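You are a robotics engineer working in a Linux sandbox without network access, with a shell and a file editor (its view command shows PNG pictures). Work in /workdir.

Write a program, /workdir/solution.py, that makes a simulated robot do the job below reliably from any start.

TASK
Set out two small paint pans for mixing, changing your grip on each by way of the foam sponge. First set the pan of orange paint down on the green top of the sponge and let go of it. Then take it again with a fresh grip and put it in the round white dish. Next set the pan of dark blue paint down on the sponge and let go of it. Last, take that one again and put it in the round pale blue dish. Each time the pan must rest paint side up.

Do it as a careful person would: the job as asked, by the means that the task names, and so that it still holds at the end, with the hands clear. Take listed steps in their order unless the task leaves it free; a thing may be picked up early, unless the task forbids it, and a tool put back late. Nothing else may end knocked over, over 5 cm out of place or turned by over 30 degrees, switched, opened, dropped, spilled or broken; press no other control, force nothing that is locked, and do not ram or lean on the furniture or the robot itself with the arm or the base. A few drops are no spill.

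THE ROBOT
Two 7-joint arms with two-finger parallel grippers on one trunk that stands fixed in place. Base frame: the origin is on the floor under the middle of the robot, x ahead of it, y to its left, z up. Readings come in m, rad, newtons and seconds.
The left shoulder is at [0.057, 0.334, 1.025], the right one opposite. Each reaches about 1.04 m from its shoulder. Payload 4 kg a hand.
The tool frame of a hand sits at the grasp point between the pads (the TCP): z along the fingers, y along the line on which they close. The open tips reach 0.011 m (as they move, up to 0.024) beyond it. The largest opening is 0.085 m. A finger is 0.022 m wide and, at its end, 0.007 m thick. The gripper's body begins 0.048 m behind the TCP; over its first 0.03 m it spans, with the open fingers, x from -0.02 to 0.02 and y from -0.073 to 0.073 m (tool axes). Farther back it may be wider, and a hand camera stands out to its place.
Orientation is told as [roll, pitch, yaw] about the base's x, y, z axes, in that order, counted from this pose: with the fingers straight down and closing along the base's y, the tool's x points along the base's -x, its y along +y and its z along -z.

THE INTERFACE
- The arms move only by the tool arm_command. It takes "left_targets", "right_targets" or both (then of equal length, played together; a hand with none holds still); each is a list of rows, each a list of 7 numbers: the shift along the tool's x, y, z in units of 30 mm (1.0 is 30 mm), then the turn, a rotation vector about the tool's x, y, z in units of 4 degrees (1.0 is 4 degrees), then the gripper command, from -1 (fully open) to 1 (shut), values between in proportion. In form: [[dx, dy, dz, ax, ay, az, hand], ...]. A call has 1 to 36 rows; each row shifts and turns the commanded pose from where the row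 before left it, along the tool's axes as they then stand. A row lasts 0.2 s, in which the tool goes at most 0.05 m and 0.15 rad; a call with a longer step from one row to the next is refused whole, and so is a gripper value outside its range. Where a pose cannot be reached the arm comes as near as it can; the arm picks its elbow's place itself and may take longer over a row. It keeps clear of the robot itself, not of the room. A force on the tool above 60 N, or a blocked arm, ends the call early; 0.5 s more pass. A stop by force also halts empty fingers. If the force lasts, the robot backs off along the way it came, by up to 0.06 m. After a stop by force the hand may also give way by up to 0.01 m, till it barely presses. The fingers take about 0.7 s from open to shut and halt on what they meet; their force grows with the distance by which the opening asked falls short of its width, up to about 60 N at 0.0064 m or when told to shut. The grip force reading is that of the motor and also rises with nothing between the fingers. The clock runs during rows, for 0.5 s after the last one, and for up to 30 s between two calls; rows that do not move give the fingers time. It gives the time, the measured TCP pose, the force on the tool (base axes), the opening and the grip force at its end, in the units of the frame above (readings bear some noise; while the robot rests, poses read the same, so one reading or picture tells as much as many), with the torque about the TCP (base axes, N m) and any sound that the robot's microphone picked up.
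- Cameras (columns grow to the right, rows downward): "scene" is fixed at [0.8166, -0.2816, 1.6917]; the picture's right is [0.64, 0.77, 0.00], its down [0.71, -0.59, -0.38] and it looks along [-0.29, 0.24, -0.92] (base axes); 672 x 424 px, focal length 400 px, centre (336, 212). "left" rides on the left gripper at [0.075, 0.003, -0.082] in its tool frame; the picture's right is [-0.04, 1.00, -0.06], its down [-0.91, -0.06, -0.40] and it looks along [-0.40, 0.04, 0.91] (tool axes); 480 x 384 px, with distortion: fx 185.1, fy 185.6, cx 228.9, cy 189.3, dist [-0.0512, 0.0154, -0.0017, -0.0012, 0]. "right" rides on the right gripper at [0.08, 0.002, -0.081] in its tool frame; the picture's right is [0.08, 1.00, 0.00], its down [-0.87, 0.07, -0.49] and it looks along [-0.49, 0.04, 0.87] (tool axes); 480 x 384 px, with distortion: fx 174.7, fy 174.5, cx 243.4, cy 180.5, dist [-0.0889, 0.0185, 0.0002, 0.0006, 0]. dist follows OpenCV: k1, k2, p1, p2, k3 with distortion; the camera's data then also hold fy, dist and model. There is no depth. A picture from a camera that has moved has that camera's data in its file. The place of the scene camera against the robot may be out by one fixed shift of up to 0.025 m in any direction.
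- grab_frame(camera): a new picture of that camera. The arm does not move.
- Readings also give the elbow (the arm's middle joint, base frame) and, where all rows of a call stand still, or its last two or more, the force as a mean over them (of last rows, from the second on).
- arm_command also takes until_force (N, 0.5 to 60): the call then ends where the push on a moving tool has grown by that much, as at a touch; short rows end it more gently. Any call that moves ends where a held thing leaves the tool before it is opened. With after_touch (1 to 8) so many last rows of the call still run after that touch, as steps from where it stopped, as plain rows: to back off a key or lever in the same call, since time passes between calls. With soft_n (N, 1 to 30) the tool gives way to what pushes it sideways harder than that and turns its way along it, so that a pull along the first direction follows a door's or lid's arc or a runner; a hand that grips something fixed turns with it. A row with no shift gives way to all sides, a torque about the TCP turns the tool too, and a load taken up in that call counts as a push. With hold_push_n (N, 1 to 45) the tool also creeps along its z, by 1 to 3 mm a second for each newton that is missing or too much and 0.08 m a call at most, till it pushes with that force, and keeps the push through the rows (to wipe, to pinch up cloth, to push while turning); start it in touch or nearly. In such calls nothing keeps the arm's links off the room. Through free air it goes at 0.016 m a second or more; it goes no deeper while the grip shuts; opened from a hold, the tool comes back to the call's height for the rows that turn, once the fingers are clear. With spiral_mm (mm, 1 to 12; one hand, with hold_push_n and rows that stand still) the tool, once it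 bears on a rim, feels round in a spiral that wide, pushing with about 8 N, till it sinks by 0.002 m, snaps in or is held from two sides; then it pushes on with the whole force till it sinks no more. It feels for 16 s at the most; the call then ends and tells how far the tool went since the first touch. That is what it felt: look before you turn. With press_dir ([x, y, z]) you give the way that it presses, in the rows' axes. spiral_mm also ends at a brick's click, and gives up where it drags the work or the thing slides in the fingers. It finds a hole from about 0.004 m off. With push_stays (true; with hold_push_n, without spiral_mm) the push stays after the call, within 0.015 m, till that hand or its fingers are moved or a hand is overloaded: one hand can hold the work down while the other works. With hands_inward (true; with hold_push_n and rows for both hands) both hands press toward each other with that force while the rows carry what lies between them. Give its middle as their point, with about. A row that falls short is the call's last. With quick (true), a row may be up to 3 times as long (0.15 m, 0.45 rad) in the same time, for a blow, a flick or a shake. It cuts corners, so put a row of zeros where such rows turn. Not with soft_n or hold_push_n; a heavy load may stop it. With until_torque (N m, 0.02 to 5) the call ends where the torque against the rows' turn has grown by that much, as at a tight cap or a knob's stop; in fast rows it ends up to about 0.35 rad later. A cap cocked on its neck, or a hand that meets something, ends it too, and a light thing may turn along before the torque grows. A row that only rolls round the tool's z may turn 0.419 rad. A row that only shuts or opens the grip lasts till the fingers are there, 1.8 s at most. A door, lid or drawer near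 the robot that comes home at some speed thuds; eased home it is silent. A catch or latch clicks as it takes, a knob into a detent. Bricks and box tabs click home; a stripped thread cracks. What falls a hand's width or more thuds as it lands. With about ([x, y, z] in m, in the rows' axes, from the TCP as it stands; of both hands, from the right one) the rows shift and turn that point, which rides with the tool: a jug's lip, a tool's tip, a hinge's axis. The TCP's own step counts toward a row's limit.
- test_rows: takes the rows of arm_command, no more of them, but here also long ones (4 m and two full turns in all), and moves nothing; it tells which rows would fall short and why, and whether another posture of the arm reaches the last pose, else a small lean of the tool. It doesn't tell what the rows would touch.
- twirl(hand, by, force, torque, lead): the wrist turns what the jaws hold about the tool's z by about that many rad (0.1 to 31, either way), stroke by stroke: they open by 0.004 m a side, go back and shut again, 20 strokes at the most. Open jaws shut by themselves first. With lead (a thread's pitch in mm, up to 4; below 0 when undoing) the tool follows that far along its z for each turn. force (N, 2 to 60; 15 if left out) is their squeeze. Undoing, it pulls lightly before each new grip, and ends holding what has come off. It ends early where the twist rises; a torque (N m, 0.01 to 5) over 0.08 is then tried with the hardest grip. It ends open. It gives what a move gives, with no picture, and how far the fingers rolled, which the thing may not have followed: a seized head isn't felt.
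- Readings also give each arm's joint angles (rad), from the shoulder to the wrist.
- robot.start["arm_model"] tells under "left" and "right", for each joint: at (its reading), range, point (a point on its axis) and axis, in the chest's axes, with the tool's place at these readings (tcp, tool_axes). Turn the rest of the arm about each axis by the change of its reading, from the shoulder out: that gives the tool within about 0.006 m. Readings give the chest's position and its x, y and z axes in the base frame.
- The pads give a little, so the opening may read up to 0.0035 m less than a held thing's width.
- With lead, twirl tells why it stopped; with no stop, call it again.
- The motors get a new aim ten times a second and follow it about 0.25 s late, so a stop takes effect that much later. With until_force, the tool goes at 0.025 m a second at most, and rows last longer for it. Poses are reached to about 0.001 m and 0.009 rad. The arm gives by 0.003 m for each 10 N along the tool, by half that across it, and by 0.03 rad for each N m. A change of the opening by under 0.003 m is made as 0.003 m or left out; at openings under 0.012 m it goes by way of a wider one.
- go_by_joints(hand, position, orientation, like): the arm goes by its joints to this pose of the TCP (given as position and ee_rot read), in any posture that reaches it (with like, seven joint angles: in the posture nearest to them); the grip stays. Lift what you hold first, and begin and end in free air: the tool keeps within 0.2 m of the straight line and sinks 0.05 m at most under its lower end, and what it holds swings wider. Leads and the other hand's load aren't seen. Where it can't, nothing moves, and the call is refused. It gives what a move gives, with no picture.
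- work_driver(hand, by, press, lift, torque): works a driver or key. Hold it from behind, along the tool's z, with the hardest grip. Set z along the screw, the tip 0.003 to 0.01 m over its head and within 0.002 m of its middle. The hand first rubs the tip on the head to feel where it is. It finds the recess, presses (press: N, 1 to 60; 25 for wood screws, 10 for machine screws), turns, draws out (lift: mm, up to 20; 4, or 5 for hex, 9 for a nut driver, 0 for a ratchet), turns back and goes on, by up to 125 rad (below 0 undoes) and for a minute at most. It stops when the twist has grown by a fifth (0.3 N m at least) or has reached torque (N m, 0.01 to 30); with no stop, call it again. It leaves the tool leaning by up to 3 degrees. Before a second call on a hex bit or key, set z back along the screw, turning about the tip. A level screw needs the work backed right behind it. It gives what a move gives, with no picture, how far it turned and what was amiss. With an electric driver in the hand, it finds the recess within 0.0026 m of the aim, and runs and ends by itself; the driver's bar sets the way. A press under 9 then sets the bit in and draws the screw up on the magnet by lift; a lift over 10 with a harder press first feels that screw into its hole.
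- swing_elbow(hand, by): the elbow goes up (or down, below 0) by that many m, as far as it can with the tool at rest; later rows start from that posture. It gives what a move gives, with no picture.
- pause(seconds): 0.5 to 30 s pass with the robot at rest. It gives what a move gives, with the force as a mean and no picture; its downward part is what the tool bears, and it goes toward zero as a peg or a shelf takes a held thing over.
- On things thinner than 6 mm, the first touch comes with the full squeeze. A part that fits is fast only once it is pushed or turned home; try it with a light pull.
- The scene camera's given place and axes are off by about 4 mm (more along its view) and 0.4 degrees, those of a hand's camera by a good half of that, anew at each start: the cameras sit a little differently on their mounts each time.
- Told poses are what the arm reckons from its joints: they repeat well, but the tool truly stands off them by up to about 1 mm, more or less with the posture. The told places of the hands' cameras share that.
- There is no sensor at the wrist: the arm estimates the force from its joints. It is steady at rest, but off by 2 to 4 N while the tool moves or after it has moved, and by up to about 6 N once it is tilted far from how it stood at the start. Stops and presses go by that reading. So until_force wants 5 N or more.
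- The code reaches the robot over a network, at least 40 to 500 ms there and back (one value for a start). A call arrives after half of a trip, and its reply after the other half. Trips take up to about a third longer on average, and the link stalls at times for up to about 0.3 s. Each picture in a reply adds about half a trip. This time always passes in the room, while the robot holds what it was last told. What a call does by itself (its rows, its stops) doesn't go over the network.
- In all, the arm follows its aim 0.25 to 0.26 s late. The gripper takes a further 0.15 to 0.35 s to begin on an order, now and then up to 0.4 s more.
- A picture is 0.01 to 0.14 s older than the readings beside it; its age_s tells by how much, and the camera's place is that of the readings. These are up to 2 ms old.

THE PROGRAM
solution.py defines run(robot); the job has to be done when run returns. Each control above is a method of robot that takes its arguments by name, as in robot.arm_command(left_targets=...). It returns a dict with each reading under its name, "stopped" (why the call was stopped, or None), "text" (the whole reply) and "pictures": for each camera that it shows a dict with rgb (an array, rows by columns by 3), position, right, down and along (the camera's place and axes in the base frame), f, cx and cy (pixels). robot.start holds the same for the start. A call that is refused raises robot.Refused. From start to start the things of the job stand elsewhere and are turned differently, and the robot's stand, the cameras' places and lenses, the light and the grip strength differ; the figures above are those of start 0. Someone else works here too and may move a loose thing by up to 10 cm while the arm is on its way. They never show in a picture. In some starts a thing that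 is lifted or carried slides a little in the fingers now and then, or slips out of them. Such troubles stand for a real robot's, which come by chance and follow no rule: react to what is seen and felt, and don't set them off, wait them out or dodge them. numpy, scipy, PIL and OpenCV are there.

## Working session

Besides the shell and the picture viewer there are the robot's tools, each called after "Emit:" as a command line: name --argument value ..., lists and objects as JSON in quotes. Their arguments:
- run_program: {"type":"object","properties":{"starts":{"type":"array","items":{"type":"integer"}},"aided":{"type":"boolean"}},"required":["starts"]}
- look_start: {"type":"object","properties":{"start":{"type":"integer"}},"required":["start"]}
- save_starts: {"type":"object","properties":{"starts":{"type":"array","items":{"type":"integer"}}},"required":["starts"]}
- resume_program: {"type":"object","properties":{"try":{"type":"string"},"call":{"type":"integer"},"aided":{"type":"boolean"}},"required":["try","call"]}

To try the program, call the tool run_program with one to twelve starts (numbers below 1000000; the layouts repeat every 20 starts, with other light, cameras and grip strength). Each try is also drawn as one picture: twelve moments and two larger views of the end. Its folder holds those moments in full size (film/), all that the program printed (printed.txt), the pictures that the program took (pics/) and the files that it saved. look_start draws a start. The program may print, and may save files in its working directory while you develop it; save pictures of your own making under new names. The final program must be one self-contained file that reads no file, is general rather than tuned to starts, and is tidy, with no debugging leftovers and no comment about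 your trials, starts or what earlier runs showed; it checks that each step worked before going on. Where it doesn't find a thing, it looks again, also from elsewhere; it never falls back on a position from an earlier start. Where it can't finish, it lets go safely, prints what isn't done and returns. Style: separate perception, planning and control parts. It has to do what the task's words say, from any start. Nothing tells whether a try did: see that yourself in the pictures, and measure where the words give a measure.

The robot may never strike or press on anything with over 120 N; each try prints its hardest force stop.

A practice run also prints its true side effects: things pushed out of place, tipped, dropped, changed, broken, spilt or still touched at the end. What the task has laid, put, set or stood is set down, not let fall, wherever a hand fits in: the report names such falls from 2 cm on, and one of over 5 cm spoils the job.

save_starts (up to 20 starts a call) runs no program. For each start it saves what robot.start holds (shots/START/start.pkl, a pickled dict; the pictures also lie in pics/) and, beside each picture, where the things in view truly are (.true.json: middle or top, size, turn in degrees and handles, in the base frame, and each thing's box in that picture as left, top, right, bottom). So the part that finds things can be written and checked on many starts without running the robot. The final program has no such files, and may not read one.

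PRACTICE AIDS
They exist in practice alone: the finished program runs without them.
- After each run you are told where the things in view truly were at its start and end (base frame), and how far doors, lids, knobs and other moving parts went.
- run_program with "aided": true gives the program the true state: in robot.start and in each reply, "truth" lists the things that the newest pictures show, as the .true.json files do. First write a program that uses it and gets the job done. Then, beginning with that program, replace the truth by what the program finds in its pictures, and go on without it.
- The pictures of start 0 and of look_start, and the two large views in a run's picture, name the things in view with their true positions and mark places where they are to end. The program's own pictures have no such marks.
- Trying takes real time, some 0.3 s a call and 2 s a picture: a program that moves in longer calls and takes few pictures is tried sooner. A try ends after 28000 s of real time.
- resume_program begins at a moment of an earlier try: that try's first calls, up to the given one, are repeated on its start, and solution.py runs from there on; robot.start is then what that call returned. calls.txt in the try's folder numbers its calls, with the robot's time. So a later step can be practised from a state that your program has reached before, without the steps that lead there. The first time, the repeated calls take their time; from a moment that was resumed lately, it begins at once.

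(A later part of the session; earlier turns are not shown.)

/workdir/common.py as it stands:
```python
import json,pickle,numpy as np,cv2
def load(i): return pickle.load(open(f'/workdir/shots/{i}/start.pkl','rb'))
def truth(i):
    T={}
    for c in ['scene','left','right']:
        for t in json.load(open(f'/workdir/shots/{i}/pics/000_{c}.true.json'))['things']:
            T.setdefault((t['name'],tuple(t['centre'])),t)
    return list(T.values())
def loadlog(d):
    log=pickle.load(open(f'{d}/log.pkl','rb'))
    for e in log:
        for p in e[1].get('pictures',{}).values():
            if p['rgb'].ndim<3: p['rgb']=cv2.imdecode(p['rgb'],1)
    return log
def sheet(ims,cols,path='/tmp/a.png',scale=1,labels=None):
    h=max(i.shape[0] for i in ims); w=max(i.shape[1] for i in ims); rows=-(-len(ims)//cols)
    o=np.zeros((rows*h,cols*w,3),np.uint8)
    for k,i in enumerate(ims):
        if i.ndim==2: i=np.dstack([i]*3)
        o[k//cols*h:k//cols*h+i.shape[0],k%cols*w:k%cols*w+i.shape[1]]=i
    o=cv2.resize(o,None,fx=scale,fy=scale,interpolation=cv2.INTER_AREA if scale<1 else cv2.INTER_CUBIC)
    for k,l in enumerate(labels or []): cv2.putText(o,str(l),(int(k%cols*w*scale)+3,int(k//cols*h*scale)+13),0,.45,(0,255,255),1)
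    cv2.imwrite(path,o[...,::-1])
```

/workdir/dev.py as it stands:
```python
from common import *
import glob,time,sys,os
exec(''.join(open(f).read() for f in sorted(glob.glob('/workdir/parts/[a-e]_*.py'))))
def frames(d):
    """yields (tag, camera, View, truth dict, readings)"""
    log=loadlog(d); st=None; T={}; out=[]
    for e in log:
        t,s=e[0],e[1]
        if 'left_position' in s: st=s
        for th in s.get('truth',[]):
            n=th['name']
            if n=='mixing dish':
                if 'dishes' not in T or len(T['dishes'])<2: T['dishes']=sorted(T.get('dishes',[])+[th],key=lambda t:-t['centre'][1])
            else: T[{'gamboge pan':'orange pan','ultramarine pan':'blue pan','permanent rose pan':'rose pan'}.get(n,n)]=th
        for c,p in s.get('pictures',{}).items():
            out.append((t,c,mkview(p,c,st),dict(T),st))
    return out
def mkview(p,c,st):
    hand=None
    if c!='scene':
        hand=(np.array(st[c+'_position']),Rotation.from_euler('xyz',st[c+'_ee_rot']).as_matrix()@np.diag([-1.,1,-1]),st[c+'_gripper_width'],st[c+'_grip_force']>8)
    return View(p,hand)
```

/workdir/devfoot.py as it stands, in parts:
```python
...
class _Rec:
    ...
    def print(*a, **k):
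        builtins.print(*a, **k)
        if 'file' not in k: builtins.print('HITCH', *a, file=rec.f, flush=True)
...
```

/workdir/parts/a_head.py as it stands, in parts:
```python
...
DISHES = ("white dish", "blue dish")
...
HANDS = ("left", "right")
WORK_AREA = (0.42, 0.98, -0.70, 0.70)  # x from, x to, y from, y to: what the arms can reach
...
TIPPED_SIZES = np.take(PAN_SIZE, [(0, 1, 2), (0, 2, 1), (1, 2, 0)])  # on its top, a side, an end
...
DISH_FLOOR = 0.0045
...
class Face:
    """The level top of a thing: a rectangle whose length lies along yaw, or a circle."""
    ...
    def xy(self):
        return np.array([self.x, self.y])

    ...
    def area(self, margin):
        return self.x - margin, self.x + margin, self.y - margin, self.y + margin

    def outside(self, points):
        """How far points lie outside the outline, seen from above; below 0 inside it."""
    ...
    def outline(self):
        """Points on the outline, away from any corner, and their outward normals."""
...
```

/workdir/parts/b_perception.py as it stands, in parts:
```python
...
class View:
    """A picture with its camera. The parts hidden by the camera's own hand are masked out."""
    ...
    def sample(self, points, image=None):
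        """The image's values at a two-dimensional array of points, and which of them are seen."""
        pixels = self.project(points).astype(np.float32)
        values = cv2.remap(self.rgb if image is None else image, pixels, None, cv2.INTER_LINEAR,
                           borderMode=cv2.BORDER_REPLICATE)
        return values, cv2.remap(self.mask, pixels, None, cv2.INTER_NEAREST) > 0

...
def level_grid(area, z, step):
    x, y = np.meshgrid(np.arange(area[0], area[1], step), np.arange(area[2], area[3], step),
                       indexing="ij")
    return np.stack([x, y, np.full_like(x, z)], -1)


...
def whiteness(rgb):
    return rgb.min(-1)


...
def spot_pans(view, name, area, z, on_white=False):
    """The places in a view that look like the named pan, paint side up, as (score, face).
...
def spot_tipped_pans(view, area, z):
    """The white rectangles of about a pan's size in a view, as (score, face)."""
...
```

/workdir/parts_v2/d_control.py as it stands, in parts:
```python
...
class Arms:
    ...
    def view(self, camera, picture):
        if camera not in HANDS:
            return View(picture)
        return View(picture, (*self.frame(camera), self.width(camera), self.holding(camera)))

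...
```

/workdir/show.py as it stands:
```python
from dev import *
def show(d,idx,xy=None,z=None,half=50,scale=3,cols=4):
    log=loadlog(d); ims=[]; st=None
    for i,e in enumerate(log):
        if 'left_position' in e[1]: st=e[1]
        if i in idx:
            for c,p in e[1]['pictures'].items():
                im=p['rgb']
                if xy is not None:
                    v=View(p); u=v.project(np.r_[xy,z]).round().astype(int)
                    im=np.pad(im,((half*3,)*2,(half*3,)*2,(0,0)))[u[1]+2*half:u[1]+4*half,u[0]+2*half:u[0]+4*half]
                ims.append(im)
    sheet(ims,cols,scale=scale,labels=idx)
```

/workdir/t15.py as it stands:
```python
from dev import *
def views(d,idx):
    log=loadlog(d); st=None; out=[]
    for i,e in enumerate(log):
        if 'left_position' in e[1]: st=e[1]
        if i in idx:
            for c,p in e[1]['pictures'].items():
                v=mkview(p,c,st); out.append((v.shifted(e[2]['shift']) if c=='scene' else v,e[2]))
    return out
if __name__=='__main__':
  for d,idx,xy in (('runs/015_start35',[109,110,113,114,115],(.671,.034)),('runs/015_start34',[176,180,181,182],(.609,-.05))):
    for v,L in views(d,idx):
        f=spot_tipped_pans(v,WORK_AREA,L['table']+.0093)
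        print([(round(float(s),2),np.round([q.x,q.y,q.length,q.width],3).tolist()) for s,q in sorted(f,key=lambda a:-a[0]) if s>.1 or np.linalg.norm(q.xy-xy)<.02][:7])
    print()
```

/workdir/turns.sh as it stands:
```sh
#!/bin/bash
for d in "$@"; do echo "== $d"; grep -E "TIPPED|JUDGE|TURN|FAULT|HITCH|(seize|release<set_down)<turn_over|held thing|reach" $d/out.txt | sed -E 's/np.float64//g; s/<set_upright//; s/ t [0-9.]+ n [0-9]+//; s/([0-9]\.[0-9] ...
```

Emit:
run_program --starts '[20,25,29,38,39,30]' --aided true

```text
start 20: the program ran to its end; ended at 726 s after 397 calls; force stops 0; side effects: none; picture: runs/020_start20/film.png
truly, at the start (base frame, m): gamboge pan middle [0.591, 0.28, 0.725], turned 75.0 degrees; sponge middle [0.6, 0.196, 0.737]; mixing dish middle [0.752, 0.071, 0.732], turned -150.0 degrees; ultramarine pan middle [0.642, 0.416, 0.725], turned -96.0 degrees; mixing dish middle [0.665, -0.361, 0.732], turned 39.0 degrees; permanent rose pan middle [0.734, 0.222, 0.725], turned -19.0 degrees; brush pot middle [0.817, 0.447, 0.773], turned -5.0 degrees; brush drawer middle [0.706, 0.428, 0.633], slid to 0.0 (shut 0.0, open 0.317); test paper middle [0.867, 0.429, 0.721], its own corners [[0.789, 0.466, 0.721], [0.803, 0.371, 0.721], [0.946, 0.392, 0.721], [0.932, 0.487, 0.721]], 100% lying open
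truly, at the end (base frame, m): gamboge pan middle [0.752, 0.071, 0.729], turned 121.0 degrees; sponge middle [0.6, 0.197, 0.737]; mixing dish middle [0.751, 0.072, 0.732], turned -149.0 degrees; ultramarine pan middle [0.667, -0.362, 0.729], turned -90.0 degrees; mixing dish middle [0.665, -0.361, 0.732], turned 39.0 degrees; brush pot middle [0.817, 0.447, 0.773], turned -5.0 degrees; permanent rose pan middle [0.734, 0.222, 0.725], turned -19.0 degrees; paint tin lid middle [0.809, 0.592, 0.74], turned to -0.0 degrees (shut 0.0, open 180.0)
truly, parts that move: brush drawer slides from 0 (shut) to 317 (open) mm: 0 at the start, 0 to 0 on the way, 0 at the end; paint drawer slides from 0 (shut) to 317 (open) mm: 0 at the start, 0 to 0 on the way, 0 at the end; round paintbrush bristles turns from 0 (shut) to 55 (open) degrees: 0 at the start, 0 to 0 on the way, 0 at the end; paint tin lid turns from 0 (shut) to 180 (open) degrees: -0 at the start, -0 to -0 on the way, -0 at the end; guide pointer turns from 0 (shut) to 330 (open) degrees: 0 at the start, 0 to 0 on the way, 0 at the end; black paintbrush bristles turns from 0 (shut) to 55 (open) degrees: 0 at the start, 0 to 0 on the way, 0 at the end; small paintbrush bristles turns from 0 (shut) to 55 (open) degrees: 0 at the start, 0 to 0 on the way, 0 at the end
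FAULT: sponge
Bringing the orange pan to the sponge: rig
FAULT: near
Bringing the orange pan to the sponge: rig
FAULT: near
Bringing the orange pan to the sponge: rig
FAULT: near
Bringing the orange pan to the white dish: rig
Bringing the orange pan to the white dish: the orange pan is not where it was seen
FAULT: near
Bringing the orange pan to the white dish: rig
FAULT: dish
Bringing the orange pan to the white dish: rig
FAULT: dish
Bringing the orange pan to the white dish: rig
FAULT: sponge
Bringing the orange pan to the white dish: rig
Bringing the orange pan to the white dish: the orange pan is not where it was seen

start 25: the program ran to its end; ended at 787 s after 379 calls; force stops 0; side effects: none; picture: runs/020_start25/film.png
truly, at the start (base frame, m): gamboge pan middle [0.616, 0.215, 0.783], turned 124.0 degrees; sponge middle [0.567, 0.097, 0.795]; mixing dish middle [0.618, -0.033, 0.79], turned 24.0 degrees; ultramarine pan middle [0.652, 0.371, 0.783], turned -42.0 degrees; mixing dish middle [0.756, -0.287, 0.79], turned 56.0 degrees; permanent rose pan middle [0.734, 0.24, 0.783], turned -65.0 degrees; brush drawer middle [0.705, 0.448, 0.682], slid to 0.0 (shut 0.0, open 0.346); test paper middle [0.881, 0.445, 0.778], its own corners [[0.796, 0.487, 0.778], [0.809, 0.383, 0.778], [0.965, 0.403, 0.778], [0.952, 0.507, 0.778]], 100% lying open; paint tin lid middle [0.826, 0.615, 0.799], turned to -0.0 degrees (shut 0.0, open 180.0); paint tin middle [0.827, 0.615, 0.786], turned -89.0 degrees
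truly, at the end (base frame, m): gamboge pan middle [0.617, -0.035, 0.787], turned 135.0 degrees; sponge middle [0.567, 0.095, 0.795]; mixing dish middle [0.618, -0.033, 0.79], turned 24.0 degrees; ultramarine pan middle [0.756, -0.288, 0.787], turned -105.0 degrees; mixing dish middle [0.756, -0.287, 0.79], turned 56.0 degrees; permanent rose pan middle [0.734, 0.24, 0.783], turned -65.0 degrees
truly, parts that move: brush drawer slides from 0 (shut) to 346 (open) mm: 0 at the start, 0 to 0 on the way, 0 at the end; paint tin lid turns from 0 (shut) to 180 (open) degrees: -0 at the start, -0 to -0 on the way, -0 at the end; paint drawer slides from 0 (shut) to 346 (open) mm: 0 at the start, 0 to 0 on the way, 0 at the end; round paintbrush bristles turns from 0 (shut) to 55 (open) degrees: 0 at the start, 0 to 0 on the way, 0 at the end; black paintbrush bristles turns from 0 (shut) to 55 (open) degrees: 0 at the start, 0 to 0 on the way, 0 at the end; small paintbrush bristles turns from 0 (shut) to 55 (open) degrees: 0 at the start, 0 to 0 on the way, 0 at the end
FAULT: near
Bringing the orange pan to the sponge: rig
FAULT: near
Bringing the orange pan to the sponge: rig
FAULT: near
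Bringing the orange pan to the sponge: rig
FAULT: near
Bringing the orange pan to the sponge: rig
Bringing the orange pan to the sponge: the orange pan is not where it was seen
FAULT: sponge
Bringing the orange pan to the sponge: rig
FAULT: sponge
Bringing the orange pan to the sponge: rig
FAULT: dish
Bringing the blue pan to the blue dish: rig
FAULT: dish
Bringing the blue pan to the blue dish: rig

start 29: the program ran to its end; ended at 688 s after 394 calls; force stops 0; side effects: none; picture: runs/020_start29/film.png
truly, at the start (base frame, m): gamboge pan middle [0.613, 0.242, 0.778], turned -88.0 degrees; sponge middle [0.592, 0.084, 0.79]; mixing dish middle [0.668, -0.108, 0.785], turned 75.0 degrees; ultramarine pan middle [0.667, 0.3, 0.778], turned 99.0 degrees; mixing dish middle [0.72, -0.427, 0.785], turned -44.0 degrees; brush pot middle [0.585, -0.248, 0.823], turned -14.0 degrees; measuring jug middle [0.639, 0.503, 0.846], turned -144.0 degrees; permanent rose pan middle [0.737, 0.136, 0.778], turned -56.0 degrees; paint drawer middle [0.73, -0.315, 0.679], slid to 0.0 (shut 0.0, open 0.339)
truly, at the end (base frame, m): gamboge pan middle [0.67, -0.107, 0.782], turned 180.0 degrees; sponge middle [0.593, 0.084, 0.79]; mixing dish middle [0.671, -0.107, 0.785], turned 75.0 degrees; ultramarine pan middle [0.719, -0.427, 0.782], turned 135.0 degrees; mixing dish middle [0.72, -0.427, 0.785], turned -44.0 degrees; measuring jug middle [0.639, 0.503, 0.846], turned -144.0 degrees; brush pot middle [0.585, -0.248, 0.823], turned -14.0 degrees
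truly, parts that move: paint drawer slides from 0 (shut) to 339 (open) mm: 0 at the start, 0 to 0 on the way, 0 at the end; brush drawer slides from 0 (shut) to 339 (open) mm: 0 at the start, 0 to 0 on the way, 0 at the end; paint tin lid turns from 0 (shut) to 180 (open) degrees: -0 at the start, -0 to -0 on the way, -0 at the end; round paintbrush bristles turns from 0 (shut) to 55 (open) degrees: 0 at the start, 0 to 0 on the way, 0 at the end; small paintbrush bristles turns from 0 (shut) to 55 (open) degrees: 0 at the start, 0 to 0 on the way, 0 at the end; black paintbrush bristles turns from 0 (shut) to 55 (open) degrees: 0 at the start, 0 to 0 on the way, 0 at the end; mister button slides from 0 (shut) to 6 (open) mm: -0 at the start, -0 to -0 on the way, -0 at the end
FAULT: near
Bringing the orange pan to the sponge: rig
FAULT: sponge
Bringing the orange pan to the sponge: rig
FAULT: dish
Bringing the orange pan to the white dish: rig
FAULT: near
Bringing the orange pan to the white dish: rig
FAULT: near
Bringing the orange pan to the white dish: rig
FAULT: dish
Bringing the orange pan to the white dish: rig
FAULT: near
Bringing the orange pan to the white dish: rig
FAULT: sponge
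Bringing the blue pan to the sponge: rig

start 38: the program ran to its end; ended at 1227 s after 540 calls; force stops 0; side effects: pan gamboge tipped; dish was pushed out of place; pan gamboge was dropped, not set down; picture: runs/020_start38/film.png
truly, at the start (base frame, m): gamboge pan middle [0.654, 0.224, 0.704], turned 76.0 degrees; sponge middle [0.65, 0.137, 0.715]; mixing dish middle [0.776, 0.039, 0.71], turned -49.0 degrees; ultramarine pan middle [0.754, 0.306, 0.704], turned 57.0 degrees; mixing dish middle [0.751, -0.141, 0.71], turned 104.0 degrees; permanent rose pan middle [0.812, 0.178, 0.704], turned -95.0 degrees; brush drawer middle [0.809, 0.372, 0.615], slid to 0.0 (shut 0.0, open 0.305); paint drawer middle [0.79, -0.237, 0.615], slid to 0.0 (shut 0.0, open 0.305); measuring jug middle [0.951, 0.304, 0.772], turned -124.0 degrees
truly, at the end (base frame, m): gamboge pan middle [0.206, 0.155, 0.021], turned 100.0 degrees; sponge middle [0.653, 0.135, 0.715]; mixing dish middle [0.799, 0.095, 0.711], turned -41.0 degrees; ultramarine pan middle [0.754, 0.306, 0.704], turned 57.0 degrees; mixing dish middle [0.751, -0.141, 0.71], turned 104.0 degrees
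truly, parts that move: brush drawer slides from 0 (shut) to 305 (open) mm: 0 at the start, 0 to 0 on the way, 0 at the end; paint drawer slides from 0 (shut) to 305 (open) mm: 0 at the start, 0 to 0 on the way, 0 at the end; round paintbrush bristles turns from 0 (shut) to 55 (open) degrees: 0 at the start, 0 to 0 on the way, 0 at the end; paint tin lid turns from 0 (shut) to 180 (open) degrees: -0 at the start, -0 to -0 on the way, -0 at the end; black paintbrush bristles turns from 0 (shut) to 55 (open) degrees: 0 at the start, 0 to 0 on the way, 0 at the end; small paintbrush bristles turns from 0 (shut) to 55 (open) degrees: 0 at the start, 0 to 0 on the way, 0 at the end
FAULT: near
Bringing the orange pan to the sponge: rig
FAULT: near
Bringing the orange pan to the sponge: rig
Bringing the orange pan to the sponge: stopped in row 12 (left hand): the held thing left the tool; the commanded pose is now the measured one
FAULT: near
Bringing the orange pan to the sponge: rig
FAULT: sponge
Bringing the orange pan to the sponge: rig
Bringing the orange pan to the white dish: the orange pan has slipped out
Bringing the orange pan to the white dish: the fingers did not get the orange pan
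Bringing the orange pan to the white dish: the fingers did not get the orange pan
Bringing the orange pan to the white dish: the fingers did not get the orange pan
Bringing the orange pan to the white dish: the fingers did not get the orange pan
Bringing the orange pan to the white dish: the fingers did not get the orange pan
Bringing the orange pan to the white dish: the fingers did not get the orange pan
Bringing the orange pan to the white dish: the fingers did not get the orange pan
Bringing the orange pan to the white dish: the fingers did not get the orange pan
Bringing the orange pan to the white dish: the fingers did not get the orange pan
Bringing the orange pan to the white dish: the fingers did not get the orange pan
Bringing the orange pan to the white dish: the fingers did not get the orange pan
Bringing the orange pan to the white dish: the fingers did not get the orange pan
Bringing the orange pan to the white dish: the fingers did not get the orange pan
Bringing the orange pan to the white dish: the fingers did not get the orange pan
Stopped: the orange pan lies tipped where no hand reaches it
Not done: setting the orange pan down on the white dish
Not done: setting the blue pan down on the sponge
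Not done: setting the blue pan down on the blue dish

start 39: the program ran to its end; ended at 731 s after 358 calls; force stops 0; side effects: pan gamboge tipped; picture: runs/020_start39/film.png
truly, at the start (base frame, m): gamboge pan middle [0.706, 0.176, 0.737], turned 12.0 degrees; sponge middle [0.697, 0.084, 0.748]; mixing dish middle [0.658, -0.051, 0.744], turned 108.0 degrees; ultramarine pan middle [0.733, 0.335, 0.737], turned -162.0 degrees; mixing dish middle [0.66, -0.221, 0.744], turned -134.0 degrees; kitchen roll middle [0.657, 0.472, 0.839], turned -172.0 degrees; permanent rose pan middle [0.767, 0.196, 0.737], turned -35.0 degrees; brush drawer middle [0.762, 0.393, 0.644], slid to 0.0 (shut 0.0, open 0.319); measuring jug middle [0.705, -0.456, 0.802], turned -5.0 degrees; test paper middle [0.924, 0.379, 0.733], its own corners [[0.848, 0.423, 0.733], [0.854, 0.327, 0.733], [0.999, 0.336, 0.733], [0.993, 0.432, 0.733]], 100% lying open; paint tin lid middle [0.883, 0.539, 0.752], turned to -0.0 degrees (shut 0.0, open 180.0)
truly, at the end (base frame, m): gamboge pan middle [0.76, 0.166, 0.742], turned -44.0 degrees; sponge middle [0.697, 0.084, 0.748]; mixing dish middle [0.658, -0.051, 0.744], turned 108.0 degrees; ultramarine pan middle [0.733, 0.335, 0.737], turned -162.0 degrees; mixing dish middle [0.654, -0.202, 0.744], turned -133.0 degrees; kitchen roll middle [0.657, 0.472, 0.839], turned -172.0 degrees; measuring jug middle [0.698, -0.458, 0.802], turned -11.0 degrees
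truly, parts that move: brush drawer slides from 0 (shut) to 319 (open) mm: 0 at the start, 0 to 0 on the way, 0 at the end; paint tin lid turns from 0 (shut) to 180 (open) degrees: -0 at the start, -0 to -0 on the way, -0 at the end; paint drawer slides from 0 (shut) to 319 (open) mm: 0 at the start, 0 to 0 on the way, 0 at the end; round paintbrush bristles turns from 0 (shut) to 55 (open) degrees: 0 at the start, 0 to 0 on the way, 0 at the end; small paintbrush bristles turns from 0 (shut) to 55 (open) degrees: 0 at the start, 0 to 0 on the way, 0 at the end; mister button slides from 0 (shut) to 5 (open) mm: -0 at the start, -0 to -0 on the way, -0 at the end; hair dryer switch slides from 0 (shut) to 14 (open) mm: -0 at the start, -0 to -0 on the way, -0 at the end; black paintbrush bristles turns from 0 (shut) to 55 (open) degrees: 0 at the start, 0 to 0 on the way, 0 at the end
Bringing the orange pan to the sponge: the orange pan is not where it was seen
FAULT: sponge
Bringing the orange pan to the sponge: rig
FAULT: near
Bringing the orange pan to the sponge: rig
Bringing the orange pan to the sponge: the orange pan is not where it was seen
Bringing the orange pan to the sponge: the fingers did not get the orange pan
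Bringing the orange pan to the sponge: the fingers did not get the orange pan
Bringing the orange pan to the sponge: the fingers did not get the orange pan
Bringing the orange pan to the sponge: the fingers did not get the orange pan
Bringing the orange pan to the sponge: the fingers did not get the orange pan
Bringing the orange pan to the sponge: the fingers did not get the orange pan
Bringing the orange pan to the sponge: the fingers did not get the orange pan
Bringing the orange pan to the sponge: the fingers did not get the orange pan
Bringing the orange pan to the sponge: the fingers did not get the orange pan
Bringing the orange pan to the sponge: the fingers did not get the orange pan
Bringing the orange pan to the sponge: the fingers did not get the orange pan
Bringing the orange pan to the sponge: the fingers did not get the orange pan
Bringing the orange pan to the sponge: the fingers did not get the orange pan
Bringing the orange pan to the sponge: the fingers did not get the orange pan
Stopped: the orange pan did not get to the sponge in 18 attempts
Not done: setting the orange pan down on the sponge
Not done: setting the orange pan down on the white dish
Not done: setting the blue pan down on the sponge
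Not done: setting the blue pan down on the blue dish

start 30: the program ran to its end; ended at 828 s after 422 calls; force stops 0; side effects: none; picture: runs/020_start30/film.png
truly, at the start (base frame, m): gamboge pan middle [0.654, 0.259, 0.78], turned 26.0 degrees; sponge middle [0.625, 0.149, 0.792]; mixing dish middle [0.608, -0.05, 0.788], turned -110.0 degrees; ultramarine pan middle [0.69, 0.353, 0.78], turned -104.0 degrees; mixing dish middle [0.639, -0.396, 0.788], turned 38.0 degrees
truly, at the end (base frame, m): gamboge pan middle [0.608, -0.051, 0.785], turned 75.0 degrees; sponge middle [0.624, 0.149, 0.792]; mixing dish middle [0.608, -0.05, 0.788], turned -110.0 degrees; ultramarine pan middle [0.641, -0.393, 0.785], turned -90.0 degrees; mixing dish middle [0.639, -0.396, 0.788], turned 38.0 degrees
truly, parts that move: paint drawer slides from 0 (shut) to 341 (open) mm: 0 at the start, 0 to 0 on the way, 0 at the end; round paintbrush bristles turns from 0 (shut) to 55 (open) degrees: 0 at the start, 0 to 0 on the way, 0 at the end; paint tin lid turns from 0 (shut) to 180 (open) degrees: -0 at the start, -0 to -0 on the way, -0 at the end; black paintbrush bristles turns from 0 (shut) to 55 (open) degrees: 0 at the start, 0 to 0 on the way, 0 at the end
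FAULT: sponge
Bringing the orange pan to the sponge: rig
FAULT: sponge
Bringing the orange pan to the sponge: rig
FAULT: near
Bringing the orange pan to the sponge: rig
FAULT: near
Bringing the orange pan to the sponge: rig
FAULT: near
Bringing the orange pan to the sponge: rig
FAULT: near
Bringing the orange pan to the sponge: rig
FAULT: dish
Bringing the orange pan to the white dish: rig
FAULT: dish
Bringing the orange pan to the white dish: rig
```

```bash
cd /workdir && f() { sed -E 's/<set_upright//; s/ t [0-9.]+ n [0-9]+//; s/row [0-9]+ \(.*ch /TOUCH/; s/np.float64//g' | cut -c1-175; }; grep -B9 -A75 "has slipped out" runs/020_start38/out.txt | grep -vE "pic |track .*(dish|sponge|False)|survey<|park" | f; echo ======; ./turns.sh runs/020_start38 | grep -vE "seize.*gf0 *$|HITCH|JUDGE" | tail -32 | cut -c1-150
```

```text
     track orange pan [0.6519, 0.1394, 0.7397, 2.3533, 0.0276, 0.0174]
235 straddle<take l [0.65  0.141 0.78 ] h-45 l15 F2 w 0.04 gf0   
236 straddle<take l [0.649 0.142 0.758] h-45 l15 F2 w 0.04 gf0   
     track orange pan [0.6516, 0.1393, 0.7397, 2.3554, 0.0281, 0.0176]
238 take l [0.649 0.141 0.759] h-45 l15 F2 w 0.04 gf0   
239 seize<take l [0.649 0.141 0.758] h-45 l15 F2 w 0.0176 gf16   [('gamb', [0.649, 0.141, 0.734], 45.0, 0)]
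240 carry_to<carry l [0.65  0.141 0.767] h-45 l15 F2 w 0.0176 gf0   [('gamb', [0.65, 0.141, 0.743], 45.0, 0)]
HITCH Bringing the orange pan to the white dish: the orange pan has slipped out
241 draw_back<let_go l [0.638 0.152 0.827] h-45 l15 F1 w 0.0176 gf16   [('gamb', [0.639, 0.151, 0.802], 45.0, 0)]
SURVEY 0.7000 {'orange pan': False, 'blue pan': True, 'rose pan': True} {'rose pan': [0.8165, 0.1801], 'white dish': [0.7791, 0.0424], 'blue pan': [0.7545, 0.3093], 'orange pa
250 travel<approach<look_at l [0.726 0.056 0.826] h-15 l15 F2 w 0.0853 gf0   
     TIPPED orange pan [0.7763, 0.0557, 0.7138, 0.1309, 0.03, 0.019]
252 travel<approach<look_at l [0.725 0.07  0.827] h-15 l15 F3 w 0.0853 gf0   
     TIPPED orange pan [0.7731, 0.0573, 0.7235, 0.6545, 0.03, 0.0093]
254 travel<approach<look_at<paint_toward<<lambda><judge_turn l [0.628 0.157 0.827] h30 l15 F3 w 0.0853 gf0   
257 travel<approach<look_at<paint_toward<<lambda><judge_turn r [ 0.833 -0.09   0.829] h30 l22 F1 w 0.0853 gf0   
JUDGE ([(2.2252947962927703)], 0.6)
TURN left endwise 0.01 0.008 ([0.778, 0.051, 0.706], [-52.0, 25.0]) ([0.69, 0.23, 0.702], [-90.0, 25.0])
260 travel<approach<turn_over l [0.748 0.088 0.833] h-53 l25 F3 w 0.04 gf0   
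261 turn_over l [0.776 0.054 0.772] h-52 l25 F3 w 0.04 gf0   
262 straddle<turn_over l [0.774 0.056 0.754] h-52 l25 F2 w 0.04 gf0   
263 straddle<turn_over l [0.775 0.055 0.734] h-52 l25 F1 w 0.04 gf0   
264 seize<turn_over l [0.775 0.055 0.733] h-52 l25 F1 w 0.026 gf0   
265 seize<turn_over l [0.775 0.055 0.733] h-52 l25 F1 w 0.0232 gf0   
266 seize<turn_over l [0.775 0.055 0.734] h-52 l25 F1 w 0.02 gf0   
HITCH Bringing the orange pan to the white dish: the fingers did not get the orange pan
267 draw_back<let_go l [0.752 0.087 0.827] h-52 l25 F3 w 0.02 gf0   
SURVEY 0.7000 {'orange pan': False, 'blue pan': True, 'rose pan': True} {'rose pan': [0.8163, 0.1803], 'white dish': [0.7824, 0.0482], 'blue pan': [0.7545, 0.3093], 'orange pa
276 travel<approach<look_at l [0.73  0.062 0.826] h-15 l15 F3 w 0.0853 gf0   
     TIPPED orange pan [0.7809, 0.063, 0.7138, 0.1309, 0.03, 0.019]
278 travel<approach<look_at l [0.728 0.077 0.827] h-15 l15 F2 w 0.0853 gf0   
     TIPPED orange pan [0.7764, 0.0601, 0.7138, 0.7854, 0.03, 0.019]
JUDGE (array([ 2.35619449, -0.78539816]), 0.25)
TURN left endwise 0.01 -0.008 ([0.782, 0.054, 0.706], [135.0, -25.0]) ([0.69, 0.23, 0.702], [-90.0, -25.0])
======
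     TIPPED orange pan [0.7859, 0.0743, 0.7138, 0.0, 0.03, 0.019]
     TIPPED orange pan [0.7797, 0.0716, 0.7138, 0.3927, 0.03, 0.019]
TURN left endwise 0.01 0.008 ([0.783, 0.064, 0.706], [-67.0, 25.0]) ([0.69, 0.23, 0.702], [-90.0, 25.0])
     TIPPED orange pan [0.7828, 0.0712, 0.7138, 0.2618, 0.03, 0.019]
     TIPPED orange pan [0.7843, 0.0727, 0.7138, 0.0, 0.03, 0.019]
TURN left sides 0.01 0.008 ([0.792, 0.073, 0.706], [0.0, 15.0]) ([0.69, 0.23, 0.702], [0.0, 15.0])
     TIPPED orange pan [0.788, 0.0864, 0.7138, 0.1309, 0.03, 0.019]
     TIPPED orange pan [0.7802, 0.0836, 0.7138, 0.7854, 0.03, 0.019]
TURN left endwise 0.01 -0.008 ([0.786, 0.078, 0.706], [135.0, -25.0]) ([0.69, 0.23, 0.702], [-90.0, -25.0])
     TIPPED orange pan [0.7886, 0.0908, 0.7138, 0.1309, 0.03, 0.019]
     TIPPED orange pan [0.7855, 0.0893, 0.7138, 0.3927, 0.03, 0.019]
TURN left endwise 0.01 0.008 ([0.789, 0.082, 0.706], [-67.0, 25.0]) ([0.69, 0.23, 0.702], [-90.0, 25.0])
     TIPPED orange pan [0.7891, 0.0914, 0.7138, 0.1309, 0.03, 0.019]
     TIPPED orange pan [0.7874, 0.0898, 0.7138, 0.2618, 0.03, 0.019]
TURN left endwise 0.01 -0.008 ([0.79, 0.082, 0.706], [105.0, -25.0]) ([0.69, 0.23, 0.702], [-90.0, -25.0])
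     TIPPED orange pan [0.7877, 0.0897, 0.7138, 0.1309, 0.03, 0.019]
     TIPPED orange pan [0.786, 0.0899, 0.7138, 0.1309, 0.03, 0.019]
TURN left endwise 0.01 0.008 ([0.787, 0.082, 0.706], [-83.0, 35.0]) ([0.69, 0.23, 0.702], [-90.0, 35.0])
     TIPPED orange pan [0.7911, 0.0913, 0.7138, 0.1309, 0.03, 0.019]
     TIPPED orange pan [0.788, 0.0887, 0.7138, 0.1309, 0.03, 0.019]
TURN left sides 0.01 0.008 ([0.796, 0.09, 0.706], [7.0, 15.0]) ([0.69, 0.23, 0.702], [0.0, 15.0])
     TIPPED orange pan [0.7878, 0.096, 0.7138, 0.5236, 0.03, 0.019]
     TIPPED orange pan [0.7829, 0.0947, 0.7138, 0.9163, 0.03, 0.019]
TURN left endwise 0.01 -0.008 ([0.789, 0.09, 0.706], [142.0, -32.0]) ([0.69, 0.23, 0.702], [-90.0, -32.0])
     TIPPED orange pan [0.7939, 0.1075, 0.7138, 0.1309, 0.03, 0.019]
     TIPPED orange pan [0.7926, 0.1064, 0.7138, 0.3927, 0.03, 0.019]
TURN left endwise 0.01 0.008 ([0.796, 0.099, 0.706], [-67.0, 25.0]) ([0.69, 0.23, 0.702], [-90.0, 25.0])
     TIPPED orange pan [0.7952, 0.1087, 0.7138, 0.2618, 0.03, 0.019]
     TIPPED orange pan [0.7934, 0.1107, 0.7138, 0.3927, 0.03, 0.019]
TURN left endwise 0.01 -0.008 ([0.796, 0.103, 0.706], [113.0, -25.0]) ([0.69, 0.23, 0.702], [-90.0, -25.0])
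     TIPPED orange pan [0.7973, 0.1113, 0.7138, 3.0107, 0.03, 0.019]
     TIPPED orange pan [0.8018, 0.1132, 0.7138, 3.0107, 0.03, 0.019]
```

```bash
cd /workdir && f() { sed -E 's/<set_upright//; s/ t [0-9.]+ n [0-9]+//; s/row [0-9]+ \(.*ch /TOUCH/; s/np.float64//g' | cut -c1-200; }; head -14 runs/020_start39/out.txt | grep -v "pic " | cut -c1-330; grep -A130 "FAULT: near" runs/020_start39/out.txt | grep -vE "pic |track .*(dish|sponge|False)|survey<|park|look_at" | f | head -42; python3 summ.py 020 | cut -c1-250 | grep -v Bringing
```

```text
1 survey l t 5.8 n 26 [0.618 0.261 1.032] h-0 l15 F2 w 0.0851 gf0   [('gamb', [0.706, 0.176, 0.737], 12.0, 0), ('ultr', [0.733, 0.335, 0.737], -162.0, 0)]
1 survey r t 5.8 n 26 [ 0.617 -0.26   1.031] h0 l15 F1 w 0.0851 gf0   
SURVEY 0.7329 {'orange pan': True, 'blue pan': True, 'rose pan': True} {'white dish': [0.6592, -0.0469], 'rose pan': [0.77, 0.2006], 'orange pan': [0.7093, 0.181], 'sponge': [0.699, 0.087], 'blue dish': [0.6616, -0.2156], 'blue pan': [0.7367, 0.3394]}
PLAN ('orange pan', 'sponge') ('left', 'sides', [-79.0, 15.0, 8.0], 0.022, 0.0)
5 travel<park<approach<take r t 23.7 n 8 [ 0.496 -0.44   1.039] h0 l15 F1 w 0.0851 gf0   
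6 travel<approach<take l t 26.9 n 12 [0.706 0.195 0.86 ] h-78 l8 F3 w 0.0369 gf0   
     track orange pan [0.7077, 0.1763, 0.7422, 1.7937, 0.0286, 0.0177]
8 take l t 28.6 n 4 [0.708 0.179 0.788] h-78 l8 F2 w 0.0369 gf0   [('gamb', [0.712, 0.234, 0.737], 14.0, 0)]
     track orange pan False
HITCH FAULT: near
45  l [0.739 0.121 0.801] h-105 l8 F2 w 0.0262 gf1   [('gamb', [0.76, 0.166, 0.742], -44.0, 90)]
46  l [0.74  0.121 0.81 ] h-105 l8 F3 w 0.0262 gf0   
HITCH Bringing the orange pan to the sponge: rig
47 draw_back<let_go l [0.741 0.129 0.859] h-105 l8 F3 w 0.0262 gf0   
SURVEY 0.7333 {'orange pan': True, 'blue pan': True, 'rose pan': True} {'white dish': [0.6594, -0.0467], 'rose pan': [0.77, 0.2007], 'orange pan': [0.7988, -0.5196], 'sponge': [0.7, 0.0861], 'blue dis
PLAN ('orange pan', 'sponge') ('right', 'sides', [-26.0, 15.0, 15.0], 0.022, 0.0)
56 travel<approach<take r [ 0.772 -0.507  0.86 ] h-27 l15 F2 w 0.0437 gf0   
HITCH Bringing the orange pan to the sponge: the orange pan is not where it was seen
SURVEY 0.7333 {'orange pan': False, 'blue pan': True, 'rose pan': True} {'white dish': [0.6596, -0.0468], 'rose pan': [0.77, 0.2007], 'orange pan': [0.6618, -0.2156], 'sponge': [0.7, 0.0865], 'blue di
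     TIPPED orange pan [0.6541, -0.2037, 0.7471, 0.6545, 0.03, 0.019]
     TIPPED orange pan [0.6481, -0.2111, 0.7471, 1.1781, 0.03, 0.019]
JUDGE (array([ 2.74889357, -0.39269908]), 0.25)
TURN right endwise 0.01 -0.008 ([0.655, -0.214, 0.739], [157.0, -25.0]) ([0.63, -0.16, 0.735], [-60.0, -25.0])
70 travel<approach<turn_over r [ 0.611 -0.196  0.866] h158 l-25 F1 w 0.0399 gf0   
71 turn_over r [ 0.651 -0.212  0.805] h158 l-25 F1 w 0.0399 gf1   
72 straddle<turn_over r [ 0.651 -0.212  0.788] h157 l-25 F2 w 0.0399 gf1   
73 straddle<turn_over r [ 0.651 -0.212  0.768] h158 l-25 F2 w 0.0399 gf0   
74 seize<turn_over r [ 0.651 -0.213  0.768] h158 l-25 F2 w 0.027 gf0   
75 seize<turn_over r [ 0.651 -0.213  0.768] h158 l-25 F2 w 0.0239 gf0   
76 seize<turn_over r [ 0.651 -0.213  0.768] h158 l-25 F2 w 0.0209 gf0   
HITCH Bringing the orange pan to the sponge: the fingers did not get the orange pan
77 draw_back<let_go r [ 0.615 -0.198  0.86 ] h158 l-25 F1 w 0.0209 gf0   
SURVEY 0.7333 {'orange pan': False, 'blue pan': True, 'rose pan': True} {'white dish': [0.6593, -0.0466], 'rose pan': [0.77, 0.2007], 'orange pan': [0.6618, -0.2143], 'sponge': [0.6998, 0.0863], 'blue
     TIPPED orange pan [0.6496, -0.2072, 0.7471, 0.7854, 0.03, 0.019]
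     TIPPED orange pan [0.6465, -0.2053, 0.7471, 0.9163, 0.03, 0.019]
JUDGE (array([ 2.48709418, -0.65449847]), 0.25)
TURN right endwise 0.01 0.008 ([0.653, -0.21, 0.739], [-38.0, 25.0]) ([0.63, -0.16, 0.735], [-60.0, 25.0])
90 travel<approach<turn_over r [ 0.616 -0.182  0.866] h-38 l25 F2 w 0.0403 gf0   
91 turn_over r [ 0.648 -0.207  0.805] h-38 l25 F2 w 0.0403 gf0   
92 straddle<turn_over r [ 0.649 -0.208  0.788] h-38 l25 F2 w 0.0403 gf0   
93 straddle<turn_over r [ 0.648 -0.206  0.768] h-38 l25 F2 w 0.0403 gf0   
94 seize<turn_over r [ 0.648 -0.207  0.768] h-37 l25 F2 w 0.0262 gf0   
95 seize<turn_over r [ 0.648 -0.207  0.768] h-37 l25 F2 w 0.0232 gf0   
96 seize<turn_over r [ 0.648 -0.207  0.768] h-37 l25 F2 w 0.0205 gf0   
HITCH Bringing the orange pan to the sponge: the fingers did not get the orange pan
97 draw_back<let_go r [ 0.617 -0.183  0.86 ] h-37 l25 F2 w 0.0205 gf0   
SURVEY 0.7333 {'orange pan': False, 'blue pan': True, 'rose pan': True} {'white dish': [0.6592, -0.0463], 'rose pan': [0.77, 0.2007], 'orange pan': [0.662, -0.2105], 'sponge': [0.6999, 0.0863], 'blue 
     TIPPED orange pan [0.6533, -0.1993, 0.7471, 0.7854, 0.03, 0.019]
020_start20 tilt 180 drop [10, 0, 8, 1, 10, 0, 8, 0, 2, 0] gf [20, 28, 19, 19, 19, 19, 19, 19, 19, 19] clear 39 pot jm 0.39  ['sponge', 'rig', 'near', 'rig', 'near', 'rig', 'near', 'rig', 'orange pan is not where it was seen', 'near', 'rig', 'dish', 
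020_start25 tilt 180 drop [4, 6, 3, 7, 1, 7, -1, 0, 2, 0] gf [18, 19, 18, 18, 19, 19, 19, 19, 18, 19] clear 1000 jm 0.30  ['near', 'rig', 'near', 'rig', 'near', 'rig', 'near', 'rig', 'orange pan is not where it was seen', 'sponge', 'rig', 'sponge', '
020_start29 tilt 180 drop [0, 1, 0, 1, 5, 0, 0, 0, 7, 0, 1, 0] gf [45, 22, 27, 25, 29, 27, 18, 27, 26, 42, 45, 36] clear 22 pot jm 0.27  ['near', 'rig', 'sponge', 'rig', 'dish', 'rig', 'near', 'rig', 'near', 'rig', 'dish', 'rig', 'near', 'rig', 'spon
020_start30 tilt 180 drop [1, 4, 7, 0, 4, 7, 0, 4, 9, -1, 0, 0, 0] gf [18, 18, 18, 18, 18, 18, 18, 18, 18, 18, 18, 18, 18] clear 1000 jm 0.22  ['sponge', 'rig', 'sponge', 'rig', 'near', 'rig', 'near', 'rig', 'near', 'rig', 'near', 'rig', 'dish', 'rig
020_start38 tilt 180 drop [3, 5, 0, 1, 3, 0] gf [16, 19, 16, 17, 16, 18] clear 97 jug jm 0.28  ['near', 'rig', 'near', 'rig', 'stopped in row 12 (left hand): held thing left tool; command', 'near', 'rig', 'sponge', 'rig', 'orange pan has slipped out'
020_start39 tilt 90 drop [] gf [] clear 11 jug jm 0.24 [(56, 'measuring jug')] ['orange pan is not where it was seen', 'sponge', 'rig', 'near', 'rig', 'orange pan is not where it was seen', 'fingers did not get orange pan', 'fingers did not get orang
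```

```bash
cd /workdir && grep -E "^(4[89]|5[0-9]) pic" runs/020_start39/out.txt; python3 - <<'E'
from show import *
from t15 import views
d='runs/020_start39'
show(d,[48,49,52,53],xy=(.76,.166),z=.742,half=40,scale=4); a=cv2.imread('/tmp/a.png')
show(d,[52,53,54,57],xy=(.7988,-.5196),z=.742,half=40,scale=4); b=cv2.imread('/tmp/a.png')
cv2.imwrite('/tmp/a1.png',np.vstack([a,b]))
for v,L in views(d,[48,52,53,54]):
    print([(round(float(s),2),np.round([q.x,q.y,q.length,q.width],3).tolist()) for s,q in spot_tipped_pans(v,(.68,.84,.09,.25),.7426)],[(round(float(s),2),q.xy.round(3)) for s,q in spot_pans(v,'orange pan',WORK_AREA,.7426) if s>.1])
n=0
for d in sorted(glob.glob('runs/0*')):
    if not os.path.exists(d+'/log.pkl'): continue
    try: log=pickle.load(open(d+'/log.pkl','rb'))
    except Exception: continue
    R=[(i,e[1]) for i,e in enumerate(log) if 'left_grip_force' in e[1]]
    for h in HANDS:
        for (i,a),(j,b),(k,c) in zip(R,R[1:],R[2:]):
            f=[s[h+'_grip_force'] for s in (a,b,c)]; w=[s[h+'_gripper_width'] for s in (a,b,c)]
            n+=f[0]>8
            if f[0]>8 and f[1]<.7*f[0] and w[1]<w[0]+.002: print(d,j,f,w)
print(n)
E
```

```text
48 pic spot<find left
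49 pic spot<find scene
50 pic spot<find right
52 pic survey<find left
53 pic survey<find right
54 pic survey<find scene
57 pic aim<take right
58 pic spot<find right
59 pic spot<find scene
[(-0.0, [0.76, 0.133, 0.017, 0.008])] []
[(0.0, [0.705, 0.193, 0.027, 0.013]), (-0.0, [0.821, 0.1, 0.027, 0.017]), (0.0, [0.69, 0.135, 0.018, 0.007])] []
[(-0.0, [0.71, 0.179, 0.031, 0.013]), (0.0, [0.733, 0.197, 0.026, 0.017]), (-0.0, [0.764, 0.097, 0.021, 0.008])] [(0.29, array([ 0.799, -0.519])), (0.14, array([ 0.984, -0.292]))]
[(0.0, [0.714, 0.187, 0.015, 0.013]), (0.0, [0.717, 0.162, 0.023, 0.017]), (0.0, [0.749, 0.243, 0.016, 0.011]), (0.0, [0.797, 0.246, 0.017, 0.012]), (0.0, [0.799, 0.191, 0.017, 0.009]), (0.0, [0.812, 0.242, 0.025, 0.01])] [(0.13, array([ 0.51 , -0.541]))]
runs/005_start0 19 [27.5, 0.1, 0.0] [0.0185, 0.0137, 0.07]
runs/006_start9 51 [28.2, 0.0, 0.1] [0.0196, 0.0156, 0.0704]
runs/008_start0 73 [28.8, 0.1, 0.1] [0.0185, 0.0123, 0.0137]
runs/009_start22 141 [32.0, 0.1, 0.0] [0.0284, 0.0248, 0.0243]
runs/009_start23 74 [17.2, 0.1, 0.0] [0.032, 0.0288, 0.0288]
runs/009_start26 94 [18.1, 0.2, 0.0] [0.0288, 0.0288, 0.0367]
runs/014_start23 71 [17.8, 0.2, 0.1] [0.032, 0.0295, 0.0295]
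runs/015_start31 199 [31.5, 0.0, 0.1] [0.0317, 0.0269, 0.0269]
runs/015_start33 83 [17.2, 9.9, 16.5] [0.0307, 0.0307, 0.0307]
runs/015_start33 219 [17.2, 0.0, 0.0] [0.0195, 0.0155, 0.0155]
runs/016_start34 108 [26.9, 0.0, 0.0] [0.0184, 0.0136, 0.0136]
runs/020_start38 59 [16.8, 0.0, 0.1] [0.0276, 0.0239, 0.0239]
runs/020_start38 240 [16.2, 0.1, 16.3] [0.0176, 0.0176, 0.0176]
1749
```

View /tmp/a1.png

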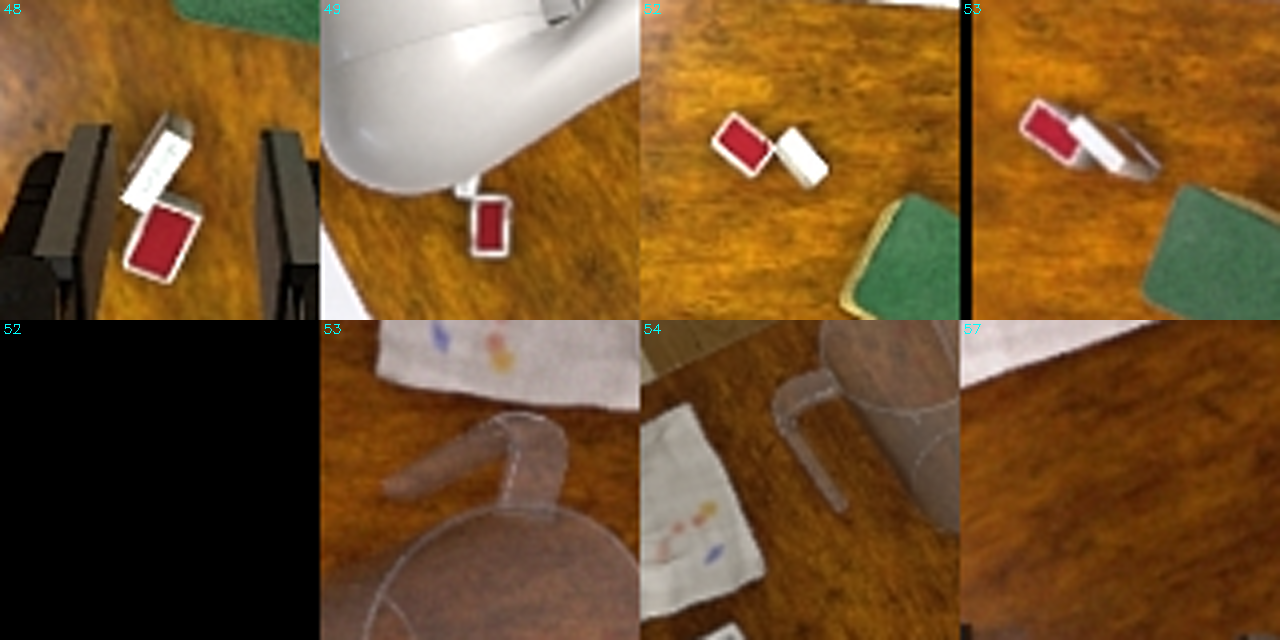

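```bash
cd /workdir && sed -n '/^93 /,/^96 /p' runs/009_start26/out.txt | cut -c1-140; cat > t19.py <<'E'
from dev import *
def collect():
    S=[]
    for d in sorted(glob.glob('runs/01[5-9]*')+glob.glob('runs/02*')+glob.glob('runs/008*')):
        log=loadlog(d); T={}; n=0
        for i,e in enumerate(log):
            if 'left_position' in e[1]: st=e[1]
            for t in e[1].get('truth',[]):
                if 'pan' in t['name']: T[t['name']]=t
            if len(e)<3 or e[0].endswith('scene') or not e[2]['edge']: continue
            c=e[0].split()[-1]; v=mkview(e[1]['pictures'][c],c,st)
            for dn in DISHES:
                dish=Face(**e[2]['things'][dn])
                if np.linalg.norm(v.origin[:2]-dish.xy)>.05 or not .17<v.origin[2]-dish.z<.25: continue
                ins=[t for t in T.values() if dish.outside(np.array(t['centre']))<0]
                if ins and ins[0]['tilt']<45: continue
                n+=1
                if n<14: S.append((bool(ins),d[5:8]+d[-2:]+':%d'%i,v,dish,e[2]['table']+DISH_FLOOR,ins))
    return S
if __name__=='__main__':
    S=collect(); pickle.dump([(a,b,vars(v),vars(dh),f,ins) for a,b,v,dh,f,ins in S],open('/tmp/dishS.pkl','wb')); print(len(S),sum(s[0] for s in S))
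E
python3 t19.py; cat > t20.py <<'E'
from dev import *
S=pickle.load(open('/tmp/dishS.pkl','rb'))
def score(view,dish,floor,offs,sc,mode):
    white=np.log(whiteness(view.rgb)+20); best,pan=-9,None
    for (length,width,height),yaw in product(TIPPED_SIZES,np.arange(24)*np.pi/24):
        points,normals=Face(0,0,0,yaw,length,width).outline()
        cells=level_grid(dish.area(.03),floor+height,.0015); cells=cells[dish.outside(cells)<-.017]
        I=[view.sample(cells[:,None]+points+o*normals,white)[0] for o in offs]
        d=I[0]-I[1]
        if len(offs)==4: d=d-np.abs(I[2]-I[0])-np.maximum(I[1]-I[3],0)
        if len(offs)==3: d=d-np.abs(I[2]-I[0])
        sides=np.tanh(d/sc).reshape(-1,4,8).mean(-1)
        c=np.maximum(sides,0).prod(-1)**.25 if mode=='g' else sides.min(-1)
        if c.max()>best: best,pan=c.max(),Face(*cells[c.argmax()],yaw,length,width)
    return best,pan
for cfg in [((-.002,.003),.15,'g'),((-.002,.002),.15,'m'),((-.002,.002,-.004),.15,'g'),((-.002,.002,-.004,.005),.15,'g')]:
    R=[]
    for lab,tag,vv,dh,fl,ins in S:
        v=View.__new__(View); v.__dict__.update(vv); s,p=score(v,Face(**dh),fl,*cfg)
        R.append((lab,round(float(s),2),ins and round(float(np.linalg.norm(p.xy-ins[0]['centre'][:2]))*1000)))
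    print(cfg,'\n  neg',sorted([r[1] for r in R if not r[0]])[::-1][:10],'\n  pos',sorted([r[1:] for r in R if r[0]])[:12], max(r[2] for r in R if r[0]))
E
python3 t20.py
```

```text
93 carry_to<carry<_fcarry<bring left t 111.7 n 1 [0.6196, 0.0034, 0.7884] [-0.   -0.    2.35] F [1.1, -0.2, 0.0] w 0.0288 gf 18.1   [('gamb'
94 _ftravel<carry_to<carry<_fcarry<bring left t 112.6 n 1 [0.6133, 0.0059, 0.7895] [0.   0.   2.35] F [1.8, -1.2, 1.2] w 0.0288 gf 0.2   [('
95 _ftravel<carry_to<carry<_fcarry<bring left t 113.8 n 1 [0.6126, 0.0062, 0.7886] [0.   0.   2.35] F [1.7, -1.2, 0.7] w 0.0367 gf 0.0   [('
96 draw_back<let_go<bring left t 115.0 n 3 [0.6125, 0.006, 0.8468] [0.   0.   2.35] F [2.0, -0.6, 0.6] w 0.0367 gf 0.1   [('gamb', [0.611, 0
60 30
((-0.002, 0.003), 0.15, 'g') 
  neg [0.43, 0.43, 0.4, 0.4, 0.4, 0.4, 0.4, 0.4, 0.37, 0.37] 
  pos [(0.75, 54), (0.88, 4), (0.94, 4), (0.94, 5), (0.96, 4), (0.96, 4), (0.96, 5), (0.96, 7), (0.97, 3), (0.97, 5), (0.98, 2), (0.98, 2)] 54
((-0.002, 0.002), 0.15, 'm') 
  neg [0.22, 0.22, 0.21, 0.2, 0.2, 0.19, 0.18, 0.18, 0.18, 0.18] 
  pos [(0.41, 52), (0.78, 2), (0.88, 6), (0.9, 5), (0.91, 4), (0.92, 5), (0.93, 3), (0.93, 4), (0.94, 2), (0.94, 4), (0.95, 5), (0.96, 2)] 52
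((-0.002, 0.002, -0.004), 0.15, 'g') 
  neg [0.28, 0.27, 0.26, 0.25, 0.25, 0.24, 0.24, 0.24, 0.22, 0.22] 
  pos [(0.51, 5), (0.58, 55), (0.73, 3), (0.86, 4), (0.89, 6), (0.9, 5), (0.92, 5), (0.92, 6), (0.93, 4), (0.93, 5), (0.94, 5), (0.94, 5)] 55
((-0.002, 0.002, -0.004, 0.005), 0.15, 'g') 
  neg [0.07, 0.06, 0.06, 0.05, 0.05, 0.05, 0.05, 0.05, 0.05, 0.04] 
  pos [(0.07, 23), (0.45, 4), (0.73, 3), (0.83, 4), (0.87, 6), (0.9, 5), (0.92, 5), (0.92, 6), (0.93, 4), (0.93, 5), (0.94, 5), (0.94, 5)] 23
```

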